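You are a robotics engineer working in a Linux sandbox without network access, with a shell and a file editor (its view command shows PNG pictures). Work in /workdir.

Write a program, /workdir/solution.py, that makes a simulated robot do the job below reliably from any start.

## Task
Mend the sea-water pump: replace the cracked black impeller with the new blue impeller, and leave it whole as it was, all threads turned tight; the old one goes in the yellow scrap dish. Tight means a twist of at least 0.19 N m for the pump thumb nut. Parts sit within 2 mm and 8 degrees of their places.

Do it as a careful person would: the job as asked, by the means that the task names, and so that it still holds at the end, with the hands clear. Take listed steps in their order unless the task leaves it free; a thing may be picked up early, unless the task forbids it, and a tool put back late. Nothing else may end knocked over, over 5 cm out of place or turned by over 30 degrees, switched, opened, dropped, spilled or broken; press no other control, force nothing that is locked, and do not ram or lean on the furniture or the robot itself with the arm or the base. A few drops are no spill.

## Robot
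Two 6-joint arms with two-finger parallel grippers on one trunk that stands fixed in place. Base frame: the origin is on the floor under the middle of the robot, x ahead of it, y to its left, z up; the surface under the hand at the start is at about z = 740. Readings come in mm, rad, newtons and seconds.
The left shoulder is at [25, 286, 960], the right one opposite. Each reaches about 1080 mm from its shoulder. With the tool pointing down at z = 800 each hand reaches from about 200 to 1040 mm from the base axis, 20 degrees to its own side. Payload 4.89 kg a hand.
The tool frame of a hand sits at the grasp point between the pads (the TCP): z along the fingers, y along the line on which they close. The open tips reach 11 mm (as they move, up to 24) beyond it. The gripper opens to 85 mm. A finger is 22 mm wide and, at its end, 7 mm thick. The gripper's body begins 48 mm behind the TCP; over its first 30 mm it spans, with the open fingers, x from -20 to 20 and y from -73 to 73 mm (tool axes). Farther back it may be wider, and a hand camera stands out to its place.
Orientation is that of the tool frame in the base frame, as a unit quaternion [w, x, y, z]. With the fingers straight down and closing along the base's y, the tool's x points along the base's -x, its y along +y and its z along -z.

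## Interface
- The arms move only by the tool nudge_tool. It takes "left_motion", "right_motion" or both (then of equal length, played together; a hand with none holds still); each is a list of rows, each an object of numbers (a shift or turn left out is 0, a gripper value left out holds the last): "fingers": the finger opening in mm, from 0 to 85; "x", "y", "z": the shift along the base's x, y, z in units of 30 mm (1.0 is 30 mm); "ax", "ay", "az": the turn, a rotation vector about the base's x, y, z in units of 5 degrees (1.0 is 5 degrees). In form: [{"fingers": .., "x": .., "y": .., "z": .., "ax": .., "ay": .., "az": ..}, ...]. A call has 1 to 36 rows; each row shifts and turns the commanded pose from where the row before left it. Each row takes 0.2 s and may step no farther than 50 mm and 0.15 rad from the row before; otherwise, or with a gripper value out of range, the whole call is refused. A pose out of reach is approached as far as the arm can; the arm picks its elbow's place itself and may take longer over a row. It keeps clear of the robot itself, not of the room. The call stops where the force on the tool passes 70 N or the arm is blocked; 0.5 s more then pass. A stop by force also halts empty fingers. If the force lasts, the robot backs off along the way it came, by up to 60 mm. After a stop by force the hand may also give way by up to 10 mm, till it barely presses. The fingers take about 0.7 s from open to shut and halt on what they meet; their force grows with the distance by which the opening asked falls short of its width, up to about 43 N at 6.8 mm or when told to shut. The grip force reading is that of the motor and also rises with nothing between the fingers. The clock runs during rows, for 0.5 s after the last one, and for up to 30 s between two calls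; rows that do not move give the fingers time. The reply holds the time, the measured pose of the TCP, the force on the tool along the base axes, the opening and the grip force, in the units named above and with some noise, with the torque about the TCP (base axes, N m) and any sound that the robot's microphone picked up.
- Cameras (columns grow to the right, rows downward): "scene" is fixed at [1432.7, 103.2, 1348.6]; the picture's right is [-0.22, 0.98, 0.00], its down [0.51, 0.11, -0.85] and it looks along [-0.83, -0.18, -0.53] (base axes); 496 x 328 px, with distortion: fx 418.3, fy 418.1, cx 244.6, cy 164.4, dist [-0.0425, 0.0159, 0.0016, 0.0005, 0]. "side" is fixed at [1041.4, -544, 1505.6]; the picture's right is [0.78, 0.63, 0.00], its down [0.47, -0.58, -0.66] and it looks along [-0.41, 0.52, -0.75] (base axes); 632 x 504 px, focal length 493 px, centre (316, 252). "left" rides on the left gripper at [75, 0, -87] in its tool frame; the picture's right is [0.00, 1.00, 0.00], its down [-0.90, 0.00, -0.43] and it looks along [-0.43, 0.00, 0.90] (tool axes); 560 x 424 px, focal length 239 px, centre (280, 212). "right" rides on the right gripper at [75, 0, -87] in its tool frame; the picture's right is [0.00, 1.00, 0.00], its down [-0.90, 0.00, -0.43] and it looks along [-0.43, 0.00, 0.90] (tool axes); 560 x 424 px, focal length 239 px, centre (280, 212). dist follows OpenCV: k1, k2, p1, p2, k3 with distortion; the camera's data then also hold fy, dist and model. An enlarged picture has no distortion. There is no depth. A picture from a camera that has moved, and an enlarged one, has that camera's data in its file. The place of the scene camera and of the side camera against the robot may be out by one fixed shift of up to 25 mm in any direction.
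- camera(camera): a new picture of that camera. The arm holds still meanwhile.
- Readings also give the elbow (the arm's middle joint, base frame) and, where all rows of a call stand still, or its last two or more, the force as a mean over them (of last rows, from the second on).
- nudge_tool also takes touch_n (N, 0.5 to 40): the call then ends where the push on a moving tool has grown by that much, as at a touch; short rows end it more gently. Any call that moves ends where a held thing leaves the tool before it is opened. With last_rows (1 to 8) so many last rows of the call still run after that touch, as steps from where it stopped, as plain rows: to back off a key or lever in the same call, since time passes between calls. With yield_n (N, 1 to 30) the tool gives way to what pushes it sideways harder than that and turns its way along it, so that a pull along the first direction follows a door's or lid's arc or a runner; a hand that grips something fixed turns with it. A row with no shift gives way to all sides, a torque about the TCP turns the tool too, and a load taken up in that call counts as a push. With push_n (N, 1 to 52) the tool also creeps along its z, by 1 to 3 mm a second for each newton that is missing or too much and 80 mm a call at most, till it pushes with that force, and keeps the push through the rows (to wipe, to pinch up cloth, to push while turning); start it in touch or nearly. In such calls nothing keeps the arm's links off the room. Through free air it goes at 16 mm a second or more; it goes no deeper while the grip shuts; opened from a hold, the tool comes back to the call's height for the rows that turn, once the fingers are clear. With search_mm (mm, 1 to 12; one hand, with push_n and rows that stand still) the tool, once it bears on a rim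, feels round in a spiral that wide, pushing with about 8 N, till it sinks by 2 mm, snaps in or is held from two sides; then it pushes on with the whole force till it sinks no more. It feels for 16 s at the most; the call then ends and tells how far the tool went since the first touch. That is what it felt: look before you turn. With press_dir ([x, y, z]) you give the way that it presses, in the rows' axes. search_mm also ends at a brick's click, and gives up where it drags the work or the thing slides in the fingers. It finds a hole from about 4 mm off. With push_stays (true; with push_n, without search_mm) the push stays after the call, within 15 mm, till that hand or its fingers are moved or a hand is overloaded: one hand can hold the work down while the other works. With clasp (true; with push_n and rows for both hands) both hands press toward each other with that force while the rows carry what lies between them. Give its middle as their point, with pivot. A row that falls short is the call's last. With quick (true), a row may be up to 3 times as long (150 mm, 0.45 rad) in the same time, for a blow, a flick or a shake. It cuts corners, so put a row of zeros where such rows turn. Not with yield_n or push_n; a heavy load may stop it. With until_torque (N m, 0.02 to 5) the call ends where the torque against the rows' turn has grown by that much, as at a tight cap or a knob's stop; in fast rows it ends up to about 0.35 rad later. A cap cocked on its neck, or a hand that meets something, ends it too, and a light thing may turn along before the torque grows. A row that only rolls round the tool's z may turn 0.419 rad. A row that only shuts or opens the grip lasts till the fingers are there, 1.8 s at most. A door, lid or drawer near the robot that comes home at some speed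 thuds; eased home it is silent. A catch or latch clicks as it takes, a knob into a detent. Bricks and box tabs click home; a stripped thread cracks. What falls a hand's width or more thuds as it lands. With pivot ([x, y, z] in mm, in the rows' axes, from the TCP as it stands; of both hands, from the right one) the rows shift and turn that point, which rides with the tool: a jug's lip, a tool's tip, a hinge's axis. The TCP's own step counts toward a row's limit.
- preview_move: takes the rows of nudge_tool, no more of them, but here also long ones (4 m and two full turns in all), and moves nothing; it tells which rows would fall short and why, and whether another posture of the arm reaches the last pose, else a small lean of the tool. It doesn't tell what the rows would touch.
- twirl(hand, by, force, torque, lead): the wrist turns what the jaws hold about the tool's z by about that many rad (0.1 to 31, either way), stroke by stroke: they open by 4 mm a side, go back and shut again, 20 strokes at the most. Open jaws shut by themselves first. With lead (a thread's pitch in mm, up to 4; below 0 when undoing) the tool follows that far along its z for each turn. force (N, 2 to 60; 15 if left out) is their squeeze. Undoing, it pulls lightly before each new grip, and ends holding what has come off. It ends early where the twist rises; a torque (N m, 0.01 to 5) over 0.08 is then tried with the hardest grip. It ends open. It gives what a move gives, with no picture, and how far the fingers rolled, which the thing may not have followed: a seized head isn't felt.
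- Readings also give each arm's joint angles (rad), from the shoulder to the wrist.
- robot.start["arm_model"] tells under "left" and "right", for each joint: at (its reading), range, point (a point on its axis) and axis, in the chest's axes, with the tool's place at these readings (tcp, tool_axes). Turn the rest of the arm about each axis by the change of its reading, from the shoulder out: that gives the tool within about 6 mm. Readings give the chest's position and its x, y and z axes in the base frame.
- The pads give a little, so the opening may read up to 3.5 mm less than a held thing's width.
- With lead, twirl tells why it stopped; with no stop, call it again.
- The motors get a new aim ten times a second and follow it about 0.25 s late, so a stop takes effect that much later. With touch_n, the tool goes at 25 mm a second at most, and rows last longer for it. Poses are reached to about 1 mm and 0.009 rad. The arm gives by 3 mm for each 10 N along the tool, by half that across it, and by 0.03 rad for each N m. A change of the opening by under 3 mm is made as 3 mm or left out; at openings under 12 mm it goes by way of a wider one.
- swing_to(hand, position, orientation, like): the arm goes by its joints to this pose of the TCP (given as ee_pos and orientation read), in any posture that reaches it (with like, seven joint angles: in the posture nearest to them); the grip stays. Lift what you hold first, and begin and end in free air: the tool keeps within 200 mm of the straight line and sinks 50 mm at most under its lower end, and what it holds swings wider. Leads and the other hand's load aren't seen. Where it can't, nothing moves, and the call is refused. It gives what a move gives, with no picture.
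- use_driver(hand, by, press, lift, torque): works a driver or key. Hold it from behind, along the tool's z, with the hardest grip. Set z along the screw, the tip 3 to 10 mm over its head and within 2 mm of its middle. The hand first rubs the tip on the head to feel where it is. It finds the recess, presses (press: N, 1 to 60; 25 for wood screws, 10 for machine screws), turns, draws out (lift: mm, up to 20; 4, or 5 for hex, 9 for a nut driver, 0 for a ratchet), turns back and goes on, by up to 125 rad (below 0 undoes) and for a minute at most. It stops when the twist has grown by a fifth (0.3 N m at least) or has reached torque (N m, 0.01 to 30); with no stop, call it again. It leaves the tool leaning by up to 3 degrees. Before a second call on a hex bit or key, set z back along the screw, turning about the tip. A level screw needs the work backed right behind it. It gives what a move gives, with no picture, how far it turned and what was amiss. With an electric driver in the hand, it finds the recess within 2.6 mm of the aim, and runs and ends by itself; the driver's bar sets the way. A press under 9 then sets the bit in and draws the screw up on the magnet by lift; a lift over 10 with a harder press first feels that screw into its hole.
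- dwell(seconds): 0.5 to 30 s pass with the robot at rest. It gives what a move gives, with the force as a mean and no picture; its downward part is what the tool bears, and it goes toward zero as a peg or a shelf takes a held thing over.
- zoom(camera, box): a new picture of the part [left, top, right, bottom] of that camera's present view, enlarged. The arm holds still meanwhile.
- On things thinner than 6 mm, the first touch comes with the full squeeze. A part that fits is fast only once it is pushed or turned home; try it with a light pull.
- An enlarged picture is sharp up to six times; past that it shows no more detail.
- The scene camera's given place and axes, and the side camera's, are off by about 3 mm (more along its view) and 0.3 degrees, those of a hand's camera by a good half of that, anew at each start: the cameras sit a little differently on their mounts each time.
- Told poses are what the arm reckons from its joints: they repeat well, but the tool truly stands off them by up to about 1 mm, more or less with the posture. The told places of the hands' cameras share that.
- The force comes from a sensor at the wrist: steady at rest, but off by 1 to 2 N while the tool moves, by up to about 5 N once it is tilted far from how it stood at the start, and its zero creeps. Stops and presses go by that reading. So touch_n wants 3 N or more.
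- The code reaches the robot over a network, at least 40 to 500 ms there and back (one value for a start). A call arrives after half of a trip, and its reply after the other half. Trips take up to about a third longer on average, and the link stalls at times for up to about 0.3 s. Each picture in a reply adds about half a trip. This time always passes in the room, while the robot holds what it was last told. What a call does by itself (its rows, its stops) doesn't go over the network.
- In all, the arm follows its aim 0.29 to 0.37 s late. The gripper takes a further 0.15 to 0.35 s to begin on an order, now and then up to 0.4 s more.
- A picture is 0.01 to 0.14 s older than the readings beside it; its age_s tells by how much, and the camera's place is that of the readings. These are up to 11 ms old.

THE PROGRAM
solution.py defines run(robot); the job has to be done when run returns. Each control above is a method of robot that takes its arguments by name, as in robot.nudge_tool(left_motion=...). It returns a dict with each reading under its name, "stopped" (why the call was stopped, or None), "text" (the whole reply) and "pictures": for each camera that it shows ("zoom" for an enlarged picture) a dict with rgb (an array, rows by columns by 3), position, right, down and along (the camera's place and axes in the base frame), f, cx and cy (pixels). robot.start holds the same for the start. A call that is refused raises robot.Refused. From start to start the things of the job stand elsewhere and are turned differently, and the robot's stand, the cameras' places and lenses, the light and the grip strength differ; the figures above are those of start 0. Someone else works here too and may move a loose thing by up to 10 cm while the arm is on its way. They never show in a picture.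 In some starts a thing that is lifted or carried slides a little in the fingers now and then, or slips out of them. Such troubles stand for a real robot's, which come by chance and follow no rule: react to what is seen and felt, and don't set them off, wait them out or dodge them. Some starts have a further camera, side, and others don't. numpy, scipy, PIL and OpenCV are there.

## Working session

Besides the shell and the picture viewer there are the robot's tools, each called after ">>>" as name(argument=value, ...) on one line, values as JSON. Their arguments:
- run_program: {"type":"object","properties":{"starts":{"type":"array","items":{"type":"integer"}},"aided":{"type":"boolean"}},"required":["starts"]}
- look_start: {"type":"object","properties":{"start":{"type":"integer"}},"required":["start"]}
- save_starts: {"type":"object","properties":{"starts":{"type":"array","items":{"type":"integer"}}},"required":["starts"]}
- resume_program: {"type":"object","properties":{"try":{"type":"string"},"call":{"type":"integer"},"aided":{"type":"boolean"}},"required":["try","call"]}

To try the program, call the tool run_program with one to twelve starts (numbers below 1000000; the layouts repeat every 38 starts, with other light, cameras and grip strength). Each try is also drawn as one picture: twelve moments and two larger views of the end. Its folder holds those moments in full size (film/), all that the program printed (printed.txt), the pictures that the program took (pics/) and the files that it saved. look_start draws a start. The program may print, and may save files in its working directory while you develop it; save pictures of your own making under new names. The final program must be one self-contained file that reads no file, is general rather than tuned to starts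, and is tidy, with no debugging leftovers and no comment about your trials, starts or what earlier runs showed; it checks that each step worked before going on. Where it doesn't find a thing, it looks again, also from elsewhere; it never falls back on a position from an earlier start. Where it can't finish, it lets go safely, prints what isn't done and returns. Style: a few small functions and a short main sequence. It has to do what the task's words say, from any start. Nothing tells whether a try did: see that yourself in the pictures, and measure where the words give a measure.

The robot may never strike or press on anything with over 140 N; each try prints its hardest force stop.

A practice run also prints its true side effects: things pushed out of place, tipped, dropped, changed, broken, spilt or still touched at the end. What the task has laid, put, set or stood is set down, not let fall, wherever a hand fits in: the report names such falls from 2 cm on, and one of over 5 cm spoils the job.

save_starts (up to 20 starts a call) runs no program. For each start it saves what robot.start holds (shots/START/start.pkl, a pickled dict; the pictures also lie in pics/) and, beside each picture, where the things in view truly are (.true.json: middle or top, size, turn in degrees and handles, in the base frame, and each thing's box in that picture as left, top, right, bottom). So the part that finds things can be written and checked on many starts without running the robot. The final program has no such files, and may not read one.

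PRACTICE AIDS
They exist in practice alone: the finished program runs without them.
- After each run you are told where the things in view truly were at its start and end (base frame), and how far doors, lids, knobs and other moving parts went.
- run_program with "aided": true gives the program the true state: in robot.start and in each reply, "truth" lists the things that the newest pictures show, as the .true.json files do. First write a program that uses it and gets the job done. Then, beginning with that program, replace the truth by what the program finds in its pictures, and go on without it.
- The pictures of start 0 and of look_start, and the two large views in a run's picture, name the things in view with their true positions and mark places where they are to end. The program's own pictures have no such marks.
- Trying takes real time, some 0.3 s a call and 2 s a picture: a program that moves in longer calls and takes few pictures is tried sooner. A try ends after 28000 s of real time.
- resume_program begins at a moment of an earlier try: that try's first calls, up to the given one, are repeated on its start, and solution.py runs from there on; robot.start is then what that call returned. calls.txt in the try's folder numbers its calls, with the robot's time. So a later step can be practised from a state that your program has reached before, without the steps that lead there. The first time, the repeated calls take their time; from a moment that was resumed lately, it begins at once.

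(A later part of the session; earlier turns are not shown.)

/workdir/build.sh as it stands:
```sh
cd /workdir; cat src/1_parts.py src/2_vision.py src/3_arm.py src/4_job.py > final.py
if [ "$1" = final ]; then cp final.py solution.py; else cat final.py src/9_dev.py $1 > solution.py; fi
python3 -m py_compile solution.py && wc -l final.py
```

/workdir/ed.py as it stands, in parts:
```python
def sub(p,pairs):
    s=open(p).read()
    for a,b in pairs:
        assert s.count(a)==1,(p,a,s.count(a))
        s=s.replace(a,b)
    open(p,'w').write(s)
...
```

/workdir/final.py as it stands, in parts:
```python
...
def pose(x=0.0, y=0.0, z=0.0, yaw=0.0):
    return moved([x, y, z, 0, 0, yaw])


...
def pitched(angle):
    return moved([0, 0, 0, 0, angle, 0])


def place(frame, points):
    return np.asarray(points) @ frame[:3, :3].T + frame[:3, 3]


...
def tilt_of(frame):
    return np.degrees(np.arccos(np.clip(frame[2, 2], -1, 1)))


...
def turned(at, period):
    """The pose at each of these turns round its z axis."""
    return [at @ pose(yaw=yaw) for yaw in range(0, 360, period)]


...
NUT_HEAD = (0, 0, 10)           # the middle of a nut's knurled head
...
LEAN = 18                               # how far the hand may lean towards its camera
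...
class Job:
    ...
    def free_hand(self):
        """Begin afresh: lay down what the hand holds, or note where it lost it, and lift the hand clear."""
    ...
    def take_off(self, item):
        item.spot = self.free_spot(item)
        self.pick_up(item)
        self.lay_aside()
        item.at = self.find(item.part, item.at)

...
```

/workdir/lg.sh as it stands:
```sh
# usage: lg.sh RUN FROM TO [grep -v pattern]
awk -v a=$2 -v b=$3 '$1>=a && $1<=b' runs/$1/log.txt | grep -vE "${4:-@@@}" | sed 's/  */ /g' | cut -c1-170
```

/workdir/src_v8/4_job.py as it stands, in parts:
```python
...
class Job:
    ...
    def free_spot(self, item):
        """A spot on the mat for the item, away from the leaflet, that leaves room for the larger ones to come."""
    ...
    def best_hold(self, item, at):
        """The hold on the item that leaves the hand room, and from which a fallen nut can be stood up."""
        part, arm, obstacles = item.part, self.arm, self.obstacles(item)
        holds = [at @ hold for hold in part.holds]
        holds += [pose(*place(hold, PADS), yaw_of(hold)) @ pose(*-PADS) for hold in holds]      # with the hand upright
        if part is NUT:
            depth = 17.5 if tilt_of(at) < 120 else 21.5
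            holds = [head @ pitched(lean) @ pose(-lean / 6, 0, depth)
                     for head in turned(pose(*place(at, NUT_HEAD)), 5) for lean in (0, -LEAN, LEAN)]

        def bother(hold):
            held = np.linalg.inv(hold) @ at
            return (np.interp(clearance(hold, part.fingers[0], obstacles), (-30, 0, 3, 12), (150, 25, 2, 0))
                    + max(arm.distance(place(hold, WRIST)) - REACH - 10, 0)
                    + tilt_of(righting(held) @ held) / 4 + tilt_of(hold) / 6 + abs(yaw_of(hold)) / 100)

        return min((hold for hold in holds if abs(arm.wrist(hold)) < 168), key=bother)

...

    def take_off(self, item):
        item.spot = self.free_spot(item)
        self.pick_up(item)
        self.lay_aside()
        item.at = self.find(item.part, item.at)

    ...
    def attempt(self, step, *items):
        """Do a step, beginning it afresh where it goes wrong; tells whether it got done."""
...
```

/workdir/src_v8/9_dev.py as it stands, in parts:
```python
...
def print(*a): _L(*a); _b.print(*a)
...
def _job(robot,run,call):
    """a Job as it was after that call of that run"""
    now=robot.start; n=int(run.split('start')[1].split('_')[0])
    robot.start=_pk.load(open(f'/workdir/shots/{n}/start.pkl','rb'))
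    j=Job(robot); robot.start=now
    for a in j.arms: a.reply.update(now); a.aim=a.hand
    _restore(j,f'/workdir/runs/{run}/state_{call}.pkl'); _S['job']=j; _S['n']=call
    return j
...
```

```bash
cd /workdir && sh lg.sh 054_start340 118 177 '@@@' | head -130; ls runs/054_start340/pics | tail -n 14
```

```text
 118 314.1 . l 1 [830.3, 74.6, 890.1] y144.7 F[0.1, 0.1, -0.6] T-0.03 w24.9 g51.4 e[0.9,0.1,0.1] s9 
 118 314.1 TRUE pump thumb nut (829, 75, 870, -100, 0)
 118 314.1 < pick_up None held <-0.0 -0.2 -28.5 y-0.0 t0.4>
 118 314.1 > lay_aside
 118 314.1 > set_down <837.7 184.2 749.0 y0.0>
 118 314.1 > best_hold thumb nut2 <837.7 184.2 749.0 y0.0>
 118 314.1 < best_hold <837.7 184.2 776.5 y0.0> 
 119 317.2 . l 11 [838.6, 184.9, 890.0] y-0.1 F[0.0, -0.4, 0.0] T0.0 w24.9 g51.1 e[0.9,0.6,0.0] s28 
 119 317.2 TRUE pump thumb nut (767, 184, 756, 118, 0)
 119 317.2 TRUE pump thumb nut (839, 185, 870, 115, 0)
 119 317.2 TRUE pump thumb nut (694, 185, 756, 106, 0)
 120 318.7 . l 3 [838.2, 184.4, 812.0] y-0.1 F[-0.3, -0.1, 0.0] T0.01 w24.9 g51.1 e[0.5,0.1,-0.5] s26 
 120 318.7 TRUE pump thumb nut (839, 185, 792, 115, 0)
 121 320.6 . l 5 {'touch_n': 5} [838.2, 184.6, 787.2] y-0.1 F[-0.2, 0.2, 0.0] T0.0 w24.9 g50.5 e[0.5,0.3,-0.3] s5 
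 121 320.6 TRUE pump thumb nut (839, 185, 767, 115, 0)
 121 320.6 > lower <837.7 184.2 749.0 y0.0> 10 4
 122 323.1 . l 10 {'touch_n': 4} [838.0, 184.5, 776.3] y-0.1 F[-0.2, -0.1, 1.3] T0.01 w24.9 g50.6 STOP the force on the tool changed by as much 
 122 323.1 TRUE pump thumb nut (839, 185, 756, 115, 0)
 122 323.1 < lower -1.20 
 123 324.4 . l 1 [35] [838.0, 184.4, 776.3] y-0.1 F[-0.3, -0.1, 0.4] T0.01 w35.7 g0.0 e[0.0,-0.1,0.0] s0 
 124 326.5 . l 6 [837.8, 184.3, 890.0] y-0.1 F[-0.2, 0.2, -0.2] T-0.01 w35.7 g0.0 e[-0.2,-0.2,-0.0] s19 
 124 326.5 < set_down None 
 124 326.5 > find thumb nut <837.7 184.2 749.0 y0.0>
 125 328.2 . l 1 [85] [857.4, 184.0, 890.0] y-0.1 F[0.0, 0.0, 0.0] T-0.01 w85.3 g0.1 e[-0.3,-0.2,0.0] s20 
 126 328.2 loose thumb nut (749.00) [837.67 184.15] (<839.4 184.8 749.0 y8.1> 0.96) 0.6s
 126 328.2 < find <839.4 184.8 749.0 y-6.9> 
 126 328.2 < take_off None 
 126 328.2 > attempt take_off cover
 126 328.2 > take_off cover
 126 328.2 > free_spot cover
 127 331.6 . l 7 [85] [626.1, 84.9, 1030.3] y-0.1 F[-0.2, -0.1, 0.1] T0.0 w85.3 g0.0 e[0.4,-0.1,0.3] s41 
 128 331.6 < free_spot <525.7 184.0 749.0 y0.1> 
 128 331.6 > pick_up cover
 128 331.6 > lift_off_seat cover
 128 331.6 > find pump <795.7 55.0 749.0 y0.1>
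 129 334.1 . l 6 [85] [815.9, 54.2, 890.6] y-0.1 F[-0.3, 0.0, 0.2] T0.0 w85.3 g0.1 e[0.2,-0.8,0.6] s40 
 130 334.1 match pump r 20 (<795.4 55.0 749.0 y-180.0> 0.99) 0.3s
 130 334.1 < find <795.4 55.0 749.0 y0.0> 
 130 334.1 < find_pump None pump <795.4 55.0 749.0 y0.0>
 131 334.1 match cover r 6 (<795.9 55.2 821.2 y0.0> 0.70) 0.4s
 131 334.1 < lift_off_seat 0.23 
 131 334.1 > grasp cover <795.4 55.0 821.2 y0.0>
 131 334.1 > best_hold cover <795.4 55.0 821.2 y0.0>
 131 334.1 < best_hold <795.4 55.0 854.2 y0.0> 
 132 337.4 . l 1 [33] [795.8, 55.1, 890.5] y-0.1 F[0.0, -0.1, 0.2] T0.0 w33.1 g0.0 e[0.4,0.1,0.5] s20 
 133 338.7 . l 2 {'touch_n': 6} [795.9, 55.0, 884.6] y-0.1 F[0.0, 0.1, 0.5] T0.0 w33.1 g0.0 e[0.5,-0.0,0.4] s3 
 134 340.9 . l 7 {'touch_n': 6} [795.8, 55.0, 854.3] y-0.1 F[-0.1, -0.1, 0.2] T0.0 w33.1 g0.0 e[0.4,-0.0,0.1] s4 
 135 342.6 . l 1 [13] [795.8, 55.1, 854.5] y-0.1 F[0.1, -0.1, 0.1] T-0.01 w20.9 g39.6 e[0.4,0.1,0.3] s0 
 135 342.6 < grasp None 
 136 344.3 . l 4 {'touch_n': 30} [795.6, 55.1, 874.1] y-0.1 F[-0.1, 0.1, -2.0] T-0.03 w20.9 g39.8 e[0.2,0.1,0.9] s5 
 136 344.3 TRUE pump cover (795, 46, 850, 180, 0)
 137 345.4 . l 1 [795.6, 55.2, 890.2] y-0.1 F[0.3, 0.0, -1.9] T-0.02 w20.9 g39.8 e[0.2,0.2,0.2] s17 
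 137 345.4 TRUE pump cover (795, 46, 866, 180, 0)
 137 345.4 < pick_up None held <-0.6 0.0 -33.3 y0.2 t0.3>
 137 345.4 > lay_aside
 137 345.4 > set_down <525.7 184.0 749.0 y0.1>
 137 345.4 > best_hold cover <525.7 184.0 749.0 y0.1>
 137 345.4 < best_hold <525.7 184.0 782.0 y0.1> 
 138 348.3 . l 10 [527.1, 183.8, 890.4] y-0.1 F[0.0, 0.1, -2.0] T0.01 w20.9 g39.8 e[0.9,-0.2,0.4] s30 
 138 348.3 TRUE pump cover (527, 175, 867, -180, 0)
 139 349.8 . l 3 [526.9, 183.6, 818.1] y-0.1 F[-0.1, -0.1, -1.4] T0.0 w20.9 g39.7 e[0.7,-0.4,0.8] s24 
 139 349.8 TRUE pump cover (526, 175, 794, 180, 0)
 140 351.7 . l 5 {'touch_n': 5} [526.9, 184.2, 793.1] y-0.1 F[-0.1, -0.3, -1.4] T0.02 w20.9 g40.0 e[0.7,0.2,0.8] s5 
 140 351.7 TRUE pump cover (527, 175, 769, 180, 0)
 140 351.7 > lower <525.7 184.0 749.0 y0.1> 10 4
 141 354.1 . l 10 {'touch_n': 4} [527.1, 184.2, 782.4] y-0.1 F[0.1, -0.5, 0.2] T0.0 w20.9 g39.3 STOP the force on the tool changed by as much 
 141 354.1 TRUE pump cover (527, 175, 758, 180, 0)
 141 354.1 < lower 0.13 
 142 355.6 . l 1 [33] [527.1, 184.2, 782.3] y-0.1 F[-0.1, 0.2, 0.2] T0.01 w33.1 g0.0 e[0.0,0.0,-0.1] s0 
 143 357.6 . l 6 [526.9, 183.9, 889.7] y-0.1 F[-0.1, 0.1, -0.6] T-0.01 w33.1 g0.0 e[-0.2,-0.3,-0.3] s18 
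 143 357.6 < set_down None 
 143 357.6 > find cover <525.7 184.0 749.0 y0.1>
 144 359.4 . l 1 [85] [545.7, 183.4, 889.6] y-0.1 F[-0.3, -0.1, 0.2] T0.0 w85.3 g0.1 e[0.0,-0.6,-0.4] s19 
 145 359.4 loose cover (749.00) [525.67 183.99] (<527.2 184.3 749.0 y0.0> 0.78) 0.2s
 145 359.4 < find <527.2 184.3 749.0 y0.0> 
 145 359.4 < take_off None 
 145 359.4 > attempt take_off chamber
 145 359.4 > take_off chamber
 145 359.4 > free_spot chamber
 146 361.9 . l 5 [85] [625.1, 84.6, 1030.0] y-0.1 F[-0.2, 0.1, -0.4] T-0.01 w85.3 g0.0 e[-0.3,-0.4,0.0] s38 
 147 361.9 TRUE cracked black impeller (795, 55, 806, -180, 0)
 147 361.9 < free_spot <624.4 40.0 749.0 y0.0> 
 147 361.9 > pick_up chamber
 147 361.9 > lift_off_seat chamber
 147 361.9 > find pump <795.4 55.0 749.0 y0.0>
 148 364.4 . l 6 [85] [815.1, 54.5, 890.4] y-0.1 F[-0.1, -0.4, 0.3] T0.0 w85.3 g0.1 e[-0.3,-0.5,0.4] s40 
 149 364.4 match pump r 20 (<795.8 54.8 749.0 y-180.0> 0.99) 0.3s
 149 364.4 < find <795.8 54.8 749.0 y0.0> 
 149 364.4 < find_pump None pump <795.8 54.8 749.0 y0.0>
 150 364.4 match chamber r 6 (<795.9 55.0 795.2 y120.0> 0.75) 0.4s
 150 364.4 < lift_off_seat 0.24 
 150 364.4 > grasp chamber <795.8 54.8 795.2 y0.0>
 150 364.4 > best_hold chamber <795.8 54.8 795.2 y0.0>
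 150 364.4 < best_hold <795.8 45.4 819.7 y0.0> 
 151 367.0 . l 1 [85] [795.6, 44.9, 889.9] y-0.1 F[0.0, 0.1, -0.2] T0.01 w85.3 g0.0 e[-0.2,-0.5,-0.1] s22 
 152 369.7 . l 9 {'touch_n': 6} [795.6, 44.8, 849.3] y-0.1 F[0.2, -0.1, 0.2] T0.0 w85.3 g0.2 e[-0.2,-0.6,-0.4] s4 
 153 372.0 . l 7 {'touch_n': 6} [795.7, 46.5, 819.6] y-0.1 F[-0.3, 0.2, 0.2] T0.02 w85.3 g0.1 e[-0.1,1.1,-0.1] s4 
 154 373.7 . l 1 [60] [795.7, 46.4, 819.8] y-0.1 F[-0.1, 0.2, 0.9] T-0.02 w75.7 g51.3 e[-0.1,1.0,0.1] s0 
 154 373.7 < grasp None 
 155 376.6 . l 10 {'touch_n': 30} [795.9, 46.1, 864.3] y-0.1 F[0.0, 0.3, -4.9] T0.0 w75.7 g50.8 e[0.1,0.7,-0.4] s4 
 155 376.6 TRUE pump chamber (795, 46, 853, -180, 0)
 156 377.8 . l 2 [795.8, 46.5, 889.1] y-0.1 F[-0.1, -0.3, -5.3] T0.0 w75.7 g51.1 e[0.0,1.1,-0.9] s13 
 156 377.8 TRUE pump chamber (796, 46, 878, -180, 0)
 156 377.8 < pick_up None held <-0.1 9.4 -24.5 y0.1 t0.4>
 156 377.8 > lay_aside
 156 377.8 > set_down <624.4 40.0 749.0 y0.0>
 156 377.8 > best_hold chamber <624.4 40.0 749.0 y0.0>
 156 377.8 < best_hold <624.4 30.6 773.5 y0.0> 
 157 380.0 . l 6 [623.7, 32.1, 890.2] y-0.1 F[0.1, -0.2, 0.0] T0.0 w60.0 g0.1 STOP the held thing left the tool; the comman ['heard: thud']
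 157 380.0 TRUE pump chamber (634, 32, 762, -180, 0)
 157 380.0 Trouble: a part slipped out of the fingers.
 158 381.5 . l 1 [85] [623.8, 32.1, 890.0] y-0.1 F[0.0, 0.1, 0.3] T0.01 w85.3 g0.0 e[0.1,0.0,-0.2] s0 
 158 381.5 > take_off chamber
 158 381.5 > free_spot chamber
 159 383.2 . l 4 [85] [625.7, 84.7, 1029.6] y-0.1 F[0.1, -0.1, -0.4] T0.0 w85.3 g0.1 e[-0.1,-0.1,-0.4] s37 
 160 383.2 Trouble: there is no room to lay down the chamber.
 160 383.2 > take_off chamber
 160 383.2 > free_spot chamber
 161 384.7 . l 1 [85] [625.7, 84.7, 1029.7] y-0.1 F[0.1, -0.2, -0.3] T0.0 w85.3 g0.1 e[-0.1,-0.1,-0.3] s0 
 162 384.7 Trouble: there is no room to lay down the chamber.
 162 384.7 > take_off chamber
 162 384.7 > free_spot chamber
 163 386.2 . l 1 [85] [625.7, 84.7, 1029.7] y-0.1 F[0.2, -0.1, -0.2] T0.0 w85.3 g0.0 e[-0.1,-0.1,-0.3] s0 
 164 386.2 Trouble: there is no room to lay down the chamber.
 164 386.2 > take_off chamber
 164 386.2 > free_spot chamber
 165 387.7 . l 1 [85] [625.7, 84.7, 1029.7] y-0.1 F[0.1, -0.2, -0.3] T0.0 w85.3 g0.1 e[-0.1,-0.1,-0.3] s0 
 166 387.7 Trouble: there is no room to lay down the chamber.
 166 387.7 > take_off chamber
 166 387.7 > free_spot chamber
200_left.json
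200_left.png
202_left.json
202_left.png
204_left.json
204_left.png
206_left.json
206_left.png
208_left.json
208_left.png
210_left.json
210_left.png
212_left.json
212_left.png
```

View /workdir/runs/053_start340/film.png

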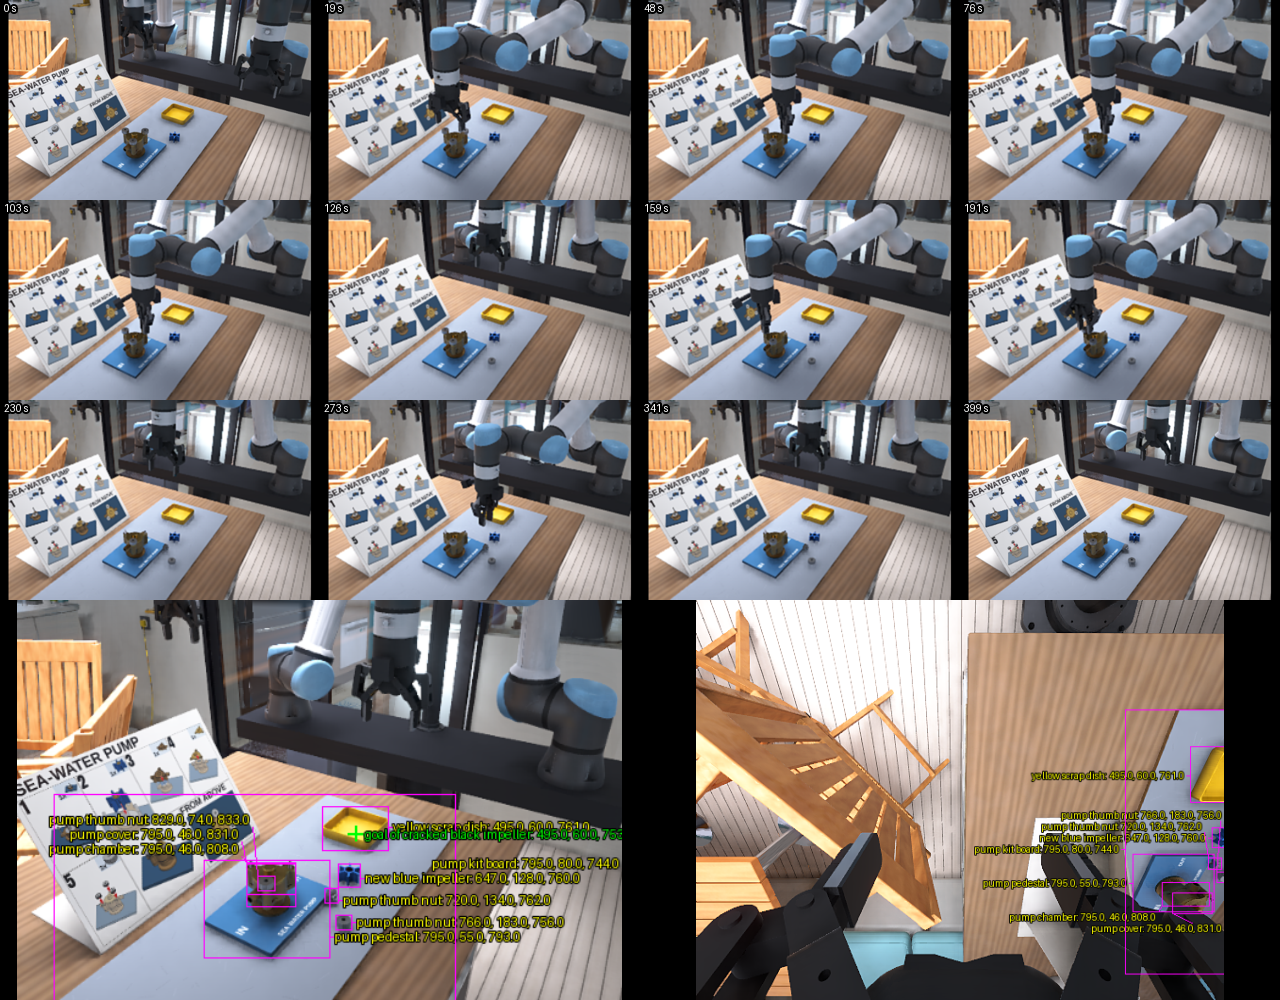

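```bash
cd /workdir && ls -t x*.py | head -3; cat x10.py; echo ------; cat x9.py | head -50; ls runs/054_start340/*.pkl; ls shots | tr '\n' ' '; sh lg.sh 054_start340 40 100 '^ *[0-9]+ +[0-9.]+ +\. ' | head -70; sed -n 60,80p runs/053_start340/calls.txt | tr '\n' ';'
```

```text
x10.py
x9.py
x.py
_rk=ranked
def _run(robot):
    global ranked
    j=Job(robot); _S['job']=j; seen=[]
    def rk(view,part,g,sp):
        r=_rk(view,part,g,sp); part is PLATE and seen.append(round(r[0][1],2) if r else 0); return r
    ranked=rk
    ok=j.attempt(j.choose_arm); far=j.pump; a=list(seen); seen.clear(); ok=ok and j.attempt(j.calibrate); j.find_pump()
    _b.print('RES',ok,j.arm.side,'far',a,'near',seen,_d(far),_d(j.pump))
------
# someone moves things: the belief is shifted instead
_rng=np.random.default_rng()
def _jolt(at,lo=25,hi=100):
    a=_rng.uniform(0,2*np.pi); r=_rng.uniform(lo,hi); out=at@pose(yaw=_rng.uniform(-25,25)); out[:2,3]+=r*np.array([np.cos(a),np.sin(a)]); return out
_pu=Job.pick_up; _done=set()
def _pick_up(self,item):
    if not item.on_pump and item.at is not None and id(item) not in _done:
        _done.add(id(item)); item.at=_jolt(item.at); _L('JOLT',item.part.name,_d(item.at))
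    return _pu(self,item)
Job.pick_up=_pick_up
_fd=Job.find
def _find(self,part,last,*likely):
    if last is not None and (part is DISH and _rng.random()<.5 or part is PLATE and _rng.random()<.08):
        last=_jolt(last); _L('JOLT',part.name,_d(last))
    return _fd(self,part,last,*likely)
Job.find=_find
runs/054_start340/state_118.pkl
runs/054_start340/state_126.pkl
runs/054_start340/state_137.pkl
runs/054_start340/state_14.pkl
runs/054_start340/state_145.pkl
runs/054_start340/state_156.pkl
runs/054_start340/state_16.pkl
runs/054_start340/state_176.pkl
runs/054_start340/state_177.pkl
runs/054_start340/state_40.pkl
runs/054_start340/state_54.pkl
runs/054_start340/state_6.pkl
runs/054_start340/state_62.pkl
runs/054_start340/state_86.pkl
runs/054_start340/state_94.pkl
0 1 10 11 12 13 14 15 16 17 18 19 2 20 21 22 23 24 25 26 27 28 29 3 30 31 32 33 34 35 36 37 38 39 4 5 6 7 8 9  40 104.2 TRUE pump thumb nut (795, 16, 833, -180, 0)
 40 104.2 TRUE pump thumb nut (829, 74, 833, -180, 0)
 40 104.2 TRUE pump thumb nut (762, 75, 869, -100, 0)
 40 104.2 < pick_up None held <0.0 0.1 -27.9 y-0.0 t0.3>
 40 104.2 > lay_aside
 40 104.2 > set_down <765.3 184.1 749.0 y0.0>
 40 104.2 > best_hold thumb nut0 <765.3 184.1 749.0 y0.0>
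 40 104.2 < best_hold <765.3 184.1 776.5 y0.0> 
 41 107.4 TRUE pump thumb nut (765, 184, 869, 116, 0)
 42 108.9 TRUE pump thumb nut (766, 184, 756, 107, 0)
 42 108.9 Trouble: a part slipped out of the fingers.
 44 112.2 > take_off thumb nut0
 44 112.2 > free_spot thumb nut0
 46 114.1 < free_spot <693.4 184.0 749.0 y-0.0> 
 46 114.1 > pick_up thumb nut0
 46 114.1 > lift_off_seat thumb nut0
 46 114.1 < lift_off_seat None 
 46 114.1 > find thumb nut <765.1 183.7 749.0 y-0.1> <761.6 74.5 826.0 y-0.0>
 48 116.7 loose thumb nut (749.00) [765.13 183.72] (<766.4 184.0 749.0 y-0.5> 0.94) 0.8s
 48 116.7 < find <766.4 184.0 749.0 y-0.5> 
 48 116.7 > grasp thumb nut0 <766.4 184.0 749.0 y-0.5>
 48 116.7 > best_hold thumb nut0 <766.4 184.0 749.0 y-0.5>
 48 116.7 < best_hold <766.4 184.0 776.5 y0.0> 
 51 123.8 match thumb nut r 4 (<766.4 184.1 749.0 y14.4> 0.87) 0.0s
 53 128.3 < grasp None 
 54 130.2 TRUE pump thumb nut (765, 185, 869, 105, 0)
 54 130.2 < pick_up None held <-0.4 0.0 -27.8 y-0.5 t0.1>
 54 130.2 > lay_aside
 54 130.2 > set_down <693.4 184.0 749.0 y-0.0>
 54 130.2 > best_hold thumb nut0 <693.4 184.0 749.0 y-0.0>
 54 130.2 < best_hold <693.4 184.0 776.5 y0.0> 
 55 131.7 TRUE pump thumb nut (692, 185, 870, 106, 0)
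 56 133.2 TRUE pump thumb nut (795, 16, 833, -180, 0)
 56 133.2 TRUE pump thumb nut (829, 74, 833, -180, 0)
 56 133.2 TRUE pump thumb nut (693, 185, 792, 106, 0)
 57 135.3 TRUE pump thumb nut (693, 185, 767, 106, 0)
 57 135.3 > lower <693.4 184.0 749.0 y-0.0> 10 4
 58 137.6 TRUE pump thumb nut (693, 185, 757, 106, 0)
 58 137.6 < lower -0.20 
 60 141.2 < set_down None 
 60 141.2 > find thumb nut <693.4 184.0 749.0 y-0.0>
 62 142.9 loose thumb nut (749.00) [693.38 183.99] (<694.4 184.7 749.0 y13.8> 0.96) 0.7s
 62 142.9 < find <694.4 184.7 749.0 y-1.2> 
 62 142.9 < take_off None 
 62 142.9 > attempt take_off thumb nut1
 62 142.9 > take_off thumb nut1
 62 142.9 > free_spot thumb nut1
 64 145.9 < free_spot <765.4 184.0 749.0 y-0.0> 
 64 145.9 > pick_up thumb nut1
 64 145.9 > lift_off_seat thumb nut1
 64 145.9 > find pump <795.4 55.0 749.0 y-0.0>
 66 148.5 match pump r 20 (<795.7 55.2 749.0 y-180.0> 0.87) 0.2s
 66 148.5 < find <795.7 55.2 749.0 y0.0> 
 66 148.5 < find_pump None pump <795.7 55.2 749.0 y0.0>
 67 148.5 match thumb nut r 6 (<795.9 16.1 826.4 y12.9> 0.98) 0.1s
 67 148.5 < lift_off_seat 0.36 
 67 148.5 > unscrew thumb nut1 0.36
 67 148.5 > go_round_nut <795.7 16.2 859.0 y-179.6>
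 71 159.9 TRUE pump thumb nut (795, 16, 834, 136, 0)
 73 169.5 TRUE pump thumb nut (795, 16, 835, 97, 0)
 75 179.2 TRUE pump thumb nut (795, 16, 836, 57, 0)
 75 179.2 TRUE pump thumb nut (829, 74, 833, -180, 0)
 77 188.7 TRUE pump thumb nut (795, 16, 837, 18, 0)
 79 198.3 TRUE pump thumb nut (795, 16, 838, -23, 0)
 79 198.3 TRUE pump thumb nut (694, 185, 756, 106, 0)
 81 207.9 TRUE pump thumb nut (795, 16, 839, -62, 0)
 83 217.1 TRUE pump thumb nut (795, 16, 841, -102, 0)
 84 218.8 TRUE pump thumb nut (795, 17, 846, -102, 0)
 84 218.8 TRUE pump thumb nut (829, 74, 833, -180, 0)
 84 218.8 < unscrew None 
60 145.3 s nudge_tool;61 149.9 s nudge_tool;62 154.5 s nudge_tool;63 159.0 s nudge_tool;64 163.6 s nudge_tool;65 168.3 s nudge_tool;66 172.6 s nudge_tool;67 177.3 s nudge_tool;68 181.8 s nudge_tool;69 186.5 s nudge_tool;70 191.0 s nudge_tool;71 195.4 s nudge_tool;72 197.1 s nudge_tool;73 198.6 s nudge_tool;74 199.7 s nudge_tool;75 203.2 s nudge_tool;76 204.9 s nudge_tool;77 206.8 s nudge_tool;78 207.0 s camera;79 209.1 s nudge_tool;80 209.4 s zoom;
```

>>> save_starts(starts=[340])

```text
shots/340: start.pkl, pics/000_scene.true.json, pics/000_right.true.json, pics/000_left.true.json, pics/000_side.true.json
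```

```bash
cd /workdir && cat > x11.py <<'EOF'
def _run(robot):
    j=_job(robot,'054_start340',62)
    n0,n1,_=j.nuts
    n0.at=pose(766.4,183.5,749); n0.spot=n0.at
    n1.on_pump=False; n1.at=pose(700,175,749); n1.spot=pose(693,184,749); n1.held=pose(z=-28)
    for _ in range(3):
        try:
            j.free_hand(); j.take_off(n1); break
        except Trouble as t: print(t)
EOF
sh build.sh x11.py
```

```text
1029 final.py
```

>>> resume_program(try="053_start340", call=76, aided=true)

```text
start 340: the program ran to its end; ended at 276 s after 33 calls; force stops 0; side effects: pm base is still touched; picture: runs/056_start340/film.png
truly, at the start (base frame, mm): new blue impeller middle [647.0, 128.0, 760.0], turned 25.0 degrees; pump chamber middle [795.0, 46.0, 808.0], turned 180.0 degrees; pump cover middle [795.0, 46.0, 830.0], turned 180.0 degrees; pump thumb nut middle [795.0, 16.0, 833.0], turned 180.0 degrees; pump thumb nut middle [829.0, 74.0, 833.0], turned 180.0 degrees; pump thumb nut middle [761.0, 74.0, 833.0], turned 180.0 degrees; yellow scrap dish inside top [495.0, 60.0, 753.0], turned 180.0 degrees; yellow scrap dish middle [495.0, 60.0, 761.0], turned 180.0 degrees; pump leaflet middle [815.0, -211.0, 873.0], turned -179.0 degrees; pump pedestal middle [795.0, 55.0, 793.0], turned 180.0 degrees; pump kit board middle [795.0, 80.0, 744.0], turned 180.0 degrees
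truly, at the end (base frame, mm): new blue impeller middle [647.0, 128.0, 760.0], turned 25.0 degrees; pump chamber middle [795.0, 46.0, 808.0], turned -180.0 degrees; pump cover middle [795.0, 46.0, 831.0], turned 180.0 degrees; pump thumb nut middle [712.0, 134.0, 762.0], turned 180.0 degrees; pump thumb nut middle [829.0, 74.0, 833.0], turned -180.0 degrees; pump thumb nut middle [766.0, 183.0, 756.0], turned 116.0 degrees; yellow scrap dish inside top [495.0, 60.0, 753.0], turned 180.0 degrees; pump kit board middle [795.0, 80.0, 744.0], turned 180.0 degrees; pump pedestal middle [795.0, 55.0, 793.0], turned 180.0 degrees; yellow scrap dish middle [495.0, 60.0, 761.0], turned 180.0 degrees; pump leaflet middle [815.0, -211.0, 873.0], turned -179.0 degrees
something is in the way of the fingers
something is in the way of the fingers
something is in the way of the fingers
```

```bash
cd /workdir; sh lg.sh 056_start340 0 999 | head -90; ls runs/056_start340/pics
```

```text
 0 0.0 TRUE new blue impeller (647, 128, 760, 25, 0)
 0 0.0 TRUE pump chamber (795, 46, 808, -180, 0)
 0 0.0 TRUE pump cover (795, 46, 831, 180, 0)
 0 0.0 TRUE pump thumb nut (720, 134, 762, 177, 90)
 0 0.0 TRUE pump thumb nut (829, 74, 833, -180, 0)
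 0 0.0 TRUE pump thumb nut (766, 183, 756, 116, 0)
 0 0.0 TRUE pump kit board (795, 80, 744, 180, 0)
 0 0.0 TRUE pump pedestal (795, 55, 793, 180, 0)
 0 0.0 TRUE yellow scrap dish (495, 60, 761, 180, 0)
 0 0.0 TRUE pump leaflet (815, -211, 873, -179, 0)
 62 0.0 > take_off thumb nut1
 62 0.0 > free_spot thumb nut1
 63 206.8 . l 5 [85] [608.4, 84.7, 1029.9] y-0.0 F[0.3, 0.2, -0.2] T-0.02 w84.7 g0.1 e[-17.0,-0.3,-0.1] s39 
 64 206.8 < free_spot <837.4 184.0 749.0 y-0.0> 
 64 206.8 > pick_up thumb nut1
 64 206.8 > lift_off_seat thumb nut1
 64 206.8 < lift_off_seat None 
 64 206.8 > find thumb nut <700.0 175.0 749.0 y0.0> <795.4 16.0 826.0 y-0.0>
 65 209.2 . l 5 [85] [703.0, 174.9, 889.7] y-0.0 F[-0.2, -0.2, 0.3] T0.0 w84.7 g0.0 e[-17.0,-0.1,-0.3] s38 
 66 209.2 loose thumb nut (749.00) [700. 175.] (<707.0 154.3 761.4 y-91.7 t89.9> 0.18) 6.0s
 67 217.5 . l 5 [85] [798.0, 15.4, 889.7] y-0.0 F[-0.3, 0.2, 0.1] T0.0 w84.7 g0.0 e[-17.4,-0.6,-0.3] s37 
 68 217.5 loose thumb nut (826.00 837.00) [795.37 15.99] (<767.2 18.2 847.5 y11.7 t30.5> 0.22) 4.7s
 69 224.5 . l 5 [85] [647.8, 84.7, 1029.6] y-0.0 F[0.3, -0.2, 0.0] T-0.01 w84.7 g0.0 e[-17.6,-0.3,-0.4] s43 
 71 226.7 . l 4 [85] [721.1, 139.2, 889.9] y-0.0 F[0.0, 0.0, 0.3] T0.0 w84.7 g0.0 e[-17.6,-0.1,-0.1] s42 
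 72 226.7 loose thumb nut (749.00) [718.66 139.31] (<721.3 141.6 761.3 y-3.9 t89.8> 0.69) 0.8s
 72 226.7 < find <721.3 141.6 761.3 y-3.9 t89.8> 
 72 226.7 > grasp thumb nut1 <721.3 141.6 761.3 y-3.9 t89.8>
 72 226.7 > best_hold thumb nut1 <721.3 141.6 761.3 y-3.9 t89.8>
 72 226.7 < best_hold <720.9 131.6 778.8 y90.0> 
 73 229.8 . l 5 [35] [703.6, 131.3, 890.4] y89.8 F[0.2, -0.1, -0.3] T-0.01 w35.1 g0.0 e[-17.3,-0.3,0.4] s19 
 74 234.1 . l 17 {'touch_n': 6} [703.6, 131.2, 808.3] y89.8 F[-0.2, -0.2, 0.3] T0.01 w35.1 g0.1 e[-17.3,-0.4,-0.5] s5 
 75 236.6 . l 7 {'touch_n': 6} [718.2, 131.2, 784.3] y89.8 F[-1.2, -0.4, 2.6] T-0.01 w35.1 g0.0 STOP the force on the tool changed by as much 
 75 236.6 TRUE pump thumb nut (712, 134, 761, 180, 90)
 75 236.6 something is in the way of the fingers
 76 238.1 . l 1 [43.1] [717.5, 131.6, 783.4] y89.8 F[-0.2, 0.2, 1.0] T0.02 w43.2 g0.3 e[-0.7,0.4,-0.9] s0 
 77 240.2 . l 6 [717.0, 131.5, 888.3] y89.8 F[0.0, -0.2, -0.3] T-0.01 w43.2 g0.0 e[-1.2,0.3,-1.7] s18 
 77 240.2 > take_off thumb nut1
 77 240.2 > free_spot thumb nut1
 78 242.6 . l 8 [85] [624.7, 85.5, 1028.5] y0.1 F[0.1, 0.3, -0.1] T-0.01 w85.3 g0.0 e[-0.7,0.5,-1.5] s44 
 79 242.6 < free_spot <837.4 184.0 749.0 y-0.0> 
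 79 242.6 > pick_up thumb nut1
 79 242.6 > lift_off_seat thumb nut1
 79 242.6 < lift_off_seat None 
 79 242.6 > find thumb nut <721.3 141.6 761.3 y-3.9 t89.8> <795.4 16.0 826.0 y-0.0>
 80 245.0 . l 5 [85] [740.3, 141.4, 888.3] y0.2 F[-0.3, -0.1, 0.0] T0.0 w85.3 g0.0 e[-1.0,-0.2,-1.7] s38 
 81 245.0 loose thumb nut (749.00) [721.26 141.62] (<710.5 142.1 761.4 y-1.3 t90.0> 0.71) 0.9s
 82 247.4 . l 1 [85] [730.0, 142.1, 888.4] y0.2 F[0.3, 0.3, 0.0] T-0.01 w85.3 g0.0 e[-0.5,0.0,-1.6] s11 
 83 247.4 loose thumb nut (749.00) [710.48 142.09] (<713.3 142.1 761.3 y-1.2 t89.9> 0.86) 0.9s
 83 247.4 < find <713.3 142.1 761.3 y-1.2 t89.9> 
 83 247.4 > grasp thumb nut1 <713.3 142.1 761.3 y-1.2 t89.9>
 83 247.4 > best_hold thumb nut1 <713.3 142.1 761.3 y-1.2 t89.9>
 83 247.4 < best_hold <713.2 132.1 778.8 y90.0> 
 84 250.6 . l 5 [35] [711.8, 132.0, 888.0] y90.2 F[0.2, 0.1, 0.2] T0.0 w35.1 g0.0 e[-1.4,-0.1,-2.0] s20 
 85 254.9 . l 17 {'touch_n': 6} [711.9, 132.1, 806.5] y90.0 F[-0.1, 0.0, 0.6] T0.01 w35.1 g0.2 e[-1.3,0.0,-2.3] s5 
 86 257.2 . l 6 {'touch_n': 6} [713.7, 132.0, 783.8] y90.0 F[-0.5, 0.3, 1.2] T0.0 w35.1 g0.0 STOP the force on the tool changed by as much 
 86 257.2 something is in the way of the fingers
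 87 259.1 . l 1 [43.1] [713.7, 132.0, 783.8] y90.0 F[-0.2, 0.2, 0.1] T0.0 w43.2 g0.0 e[0.0,0.0,0.0] s0 
 88 261.1 . l 6 [713.1, 131.9, 889.9] y90.0 F[0.0, 0.1, -0.3] T-0.01 w43.2 g0.0 e[-0.6,-0.1,-0.1] s18 
 88 261.1 > take_off thumb nut1
 88 261.1 > free_spot thumb nut1
 89 263.6 . l 8 [85] [624.7, 85.2, 1030.1] y0.3 F[0.3, 0.3, -0.5] T-0.02 w85.3 g0.0 e[-0.7,0.2,0.1] s43 
 90 263.6 < free_spot <837.4 184.0 749.0 y-0.0> 
 90 263.6 > pick_up thumb nut1
 90 263.6 > lift_off_seat thumb nut1
 90 263.6 < lift_off_seat None 
 90 263.6 > find thumb nut <713.3 142.1 761.3 y-1.2 t89.9> <795.4 16.0 826.0 y-0.0>
 91 265.9 . l 5 [85] [733.1, 142.1, 889.7] y0.3 F[-0.6, 0.1, 0.4] T0.0 w85.3 g0.0 e[-0.2,0.0,-0.3] s37 
 92 265.9 loose thumb nut (749.00) [713.27 142.08] (<713.0 142.1 761.4 y-1.4 t90.0> 0.70) 0.8s
 92 265.9 < find <713.0 142.1 761.4 y-1.4 t90.0> 
 92 265.9 > grasp thumb nut1 <713.0 142.1 761.4 y-1.4 t90.0>
 92 265.9 > best_hold thumb nut1 <713.0 142.1 761.4 y-1.4 t90.0>
 92 265.9 < best_hold <712.9 132.1 778.9 y70.0> 
 93 269.6 . l 4 [35] [712.7, 131.5, 889.8] y70.0 F[0.3, 0.2, 0.2] T0.0 w34.8 g0.0 e[-0.2,-0.6,-0.2] s23 
 94 273.9 . l 17 {'touch_n': 6} [712.4, 132.0, 808.6] y70.0 F[-0.1, 0.1, 0.6] T0.01 w34.8 g0.0 e[-0.5,-0.1,-0.3] s5 
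 95 276.2 . l 7 {'touch_n': 6} [712.4, 131.7, 784.2] y70.0 F[-0.1, 0.0, 0.5] T-0.01 w34.8 g0.2 STOP the force on the tool changed by as much 
 95 276.2 something is in the way of the fingers
103_left.json
103_left.png
105_zoom.json
105_zoom.png
108_zoom.json
108_zoom.png
110_left.json
110_left.png
112_zoom.json
112_zoom.png
121_left.json
121_left.png
123_zoom.json
123_zoom.png
125_zoom.json
125_zoom.png
133_left.json
133_left.png
135_zoom.json
135_zoom.png
```

```bash
cd /workdir && python3 - <<'EOF'
from ed import *
sub('src/4_job.py',[
('''            holds = [head @ pitched(lean) @ pose(-lean / 6, 0, depth)
                     for head in turned(pose(*place(at, NUT_HEAD)), 5) for lean in (0, -LEAN, LEAN)]
''','''            grips = [pitched(lean) @ pose(-lean / 6, 0, depth) for lean in (0, -LEAN, LEAN)]
            grips += [pose(side, 0, depth) for side in (-7.5, 7.5) if tilt_of(at) > 20]     # with the pads' edges
            holds = [head @ grip for head in turned(pose(*place(at, NUT_HEAD)), 5) for grip in grips]
'''),
('''    def take_off(self, item):
        item.spot = self.free_spot(item)
''','''    def take_off(self, item):
        if item.spot is None:
            item.spot = self.free_spot(item)
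'''),
])
EOF
cat > x11.py <<'EOF'
def _run(robot):
    j=_job(robot,'054_start340',62); j.arm.aim=j.arm.hand
    n0,n1,_=j.nuts
    n0.at=pose(766.4,183.5,749); n0.spot=n0.at
    n1.on_pump=False; n1.at=pose(700,175,749); n1.spot=pose(693,184,749); n1.held=pose(z=-28)
    print(j.attempt(j.take_off,n1)); j.attempt(j.withdraw)
EOF
sh build.sh x11.py; cat runs/04[4589]_*/printed.txt runs/05[03]_*/printed.txt | grep -E "^Trouble" | sort | uniq -c | sort -rn; grep -l "does not go on" runs/04[4-9]_*/printed.txt runs/05*/printed.txt
```

```text
1031 final.py
     22 Trouble: a part slipped out of the fingers.
     18 Trouble: the cover is not in the fingers.
     10 Trouble: something is in the way of the fingers.
      5 Trouble: the thumb nut is not upright in the fingers.
      5 Trouble: the new impeller has slid in the fingers.
      5 Trouble: the chamber has slid in the fingers.
      4 Trouble: the thumb nut has moved.
      4 Trouble: the new impeller does not go on.
      4 Trouble: the chamber has moved.
      3 Trouble: the cover has moved.
      2 Trouble: the new impeller has moved.
      2 Trouble: the cover is not upright in the fingers.
      1 Trouble: the thumb nut is not in the fingers.
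      1 Trouble: the cover has slid in the fingers.
runs/044_start210/printed.txt
runs/048_start306/printed.txt
runs/050_start324/printed.txt
runs/053_start345/printed.txt
```

>>> resume_program(try="053_start340", call=76, aided=true)

```text
start 340: the program ran to its end; ended at 287 s after 38 calls; force stops 0; side effects: none; picture: runs/057_start340/film.png
truly, at the start (base frame, mm): new blue impeller middle [647.0, 128.0, 760.0], turned 25.0 degrees; pump chamber middle [795.0, 46.0, 808.0], turned 180.0 degrees; pump cover middle [795.0, 46.0, 830.0], turned 180.0 degrees; pump thumb nut middle [795.0, 16.0, 833.0], turned 180.0 degrees; pump thumb nut middle [829.0, 74.0, 833.0], turned 180.0 degrees; pump thumb nut middle [761.0, 74.0, 833.0], turned 180.0 degrees; yellow scrap dish inside top [495.0, 60.0, 753.0], turned 180.0 degrees; yellow scrap dish middle [495.0, 60.0, 761.0], turned 180.0 degrees; pump leaflet middle [815.0, -211.0, 873.0], turned -179.0 degrees; pump pedestal middle [795.0, 55.0, 793.0], turned 180.0 degrees; pump kit board middle [795.0, 80.0, 744.0], turned 180.0 degrees
truly, at the end (base frame, mm): new blue impeller middle [647.0, 128.0, 760.0], turned 25.0 degrees; pump chamber middle [795.0, 46.0, 808.0], turned -180.0 degrees; pump cover middle [795.0, 46.0, 831.0], turned 180.0 degrees; pump thumb nut middle [692.0, 185.0, 756.0], turned 106.0 degrees; pump thumb nut middle [829.0, 74.0, 833.0], turned -180.0 degrees; pump thumb nut middle [766.0, 183.0, 756.0], turned 116.0 degrees; yellow scrap dish inside top [495.0, 60.0, 753.0], turned 180.0 degrees; yellow scrap dish middle [495.0, 60.0, 761.0], turned 180.0 degrees; pump pedestal middle [795.0, 55.0, 793.0], turned 180.0 degrees; pump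 kit board middle [795.0, 80.0, 744.0], turned 180.0 degrees
Trouble: the thumb nut is not upright in the fingers.
True
```

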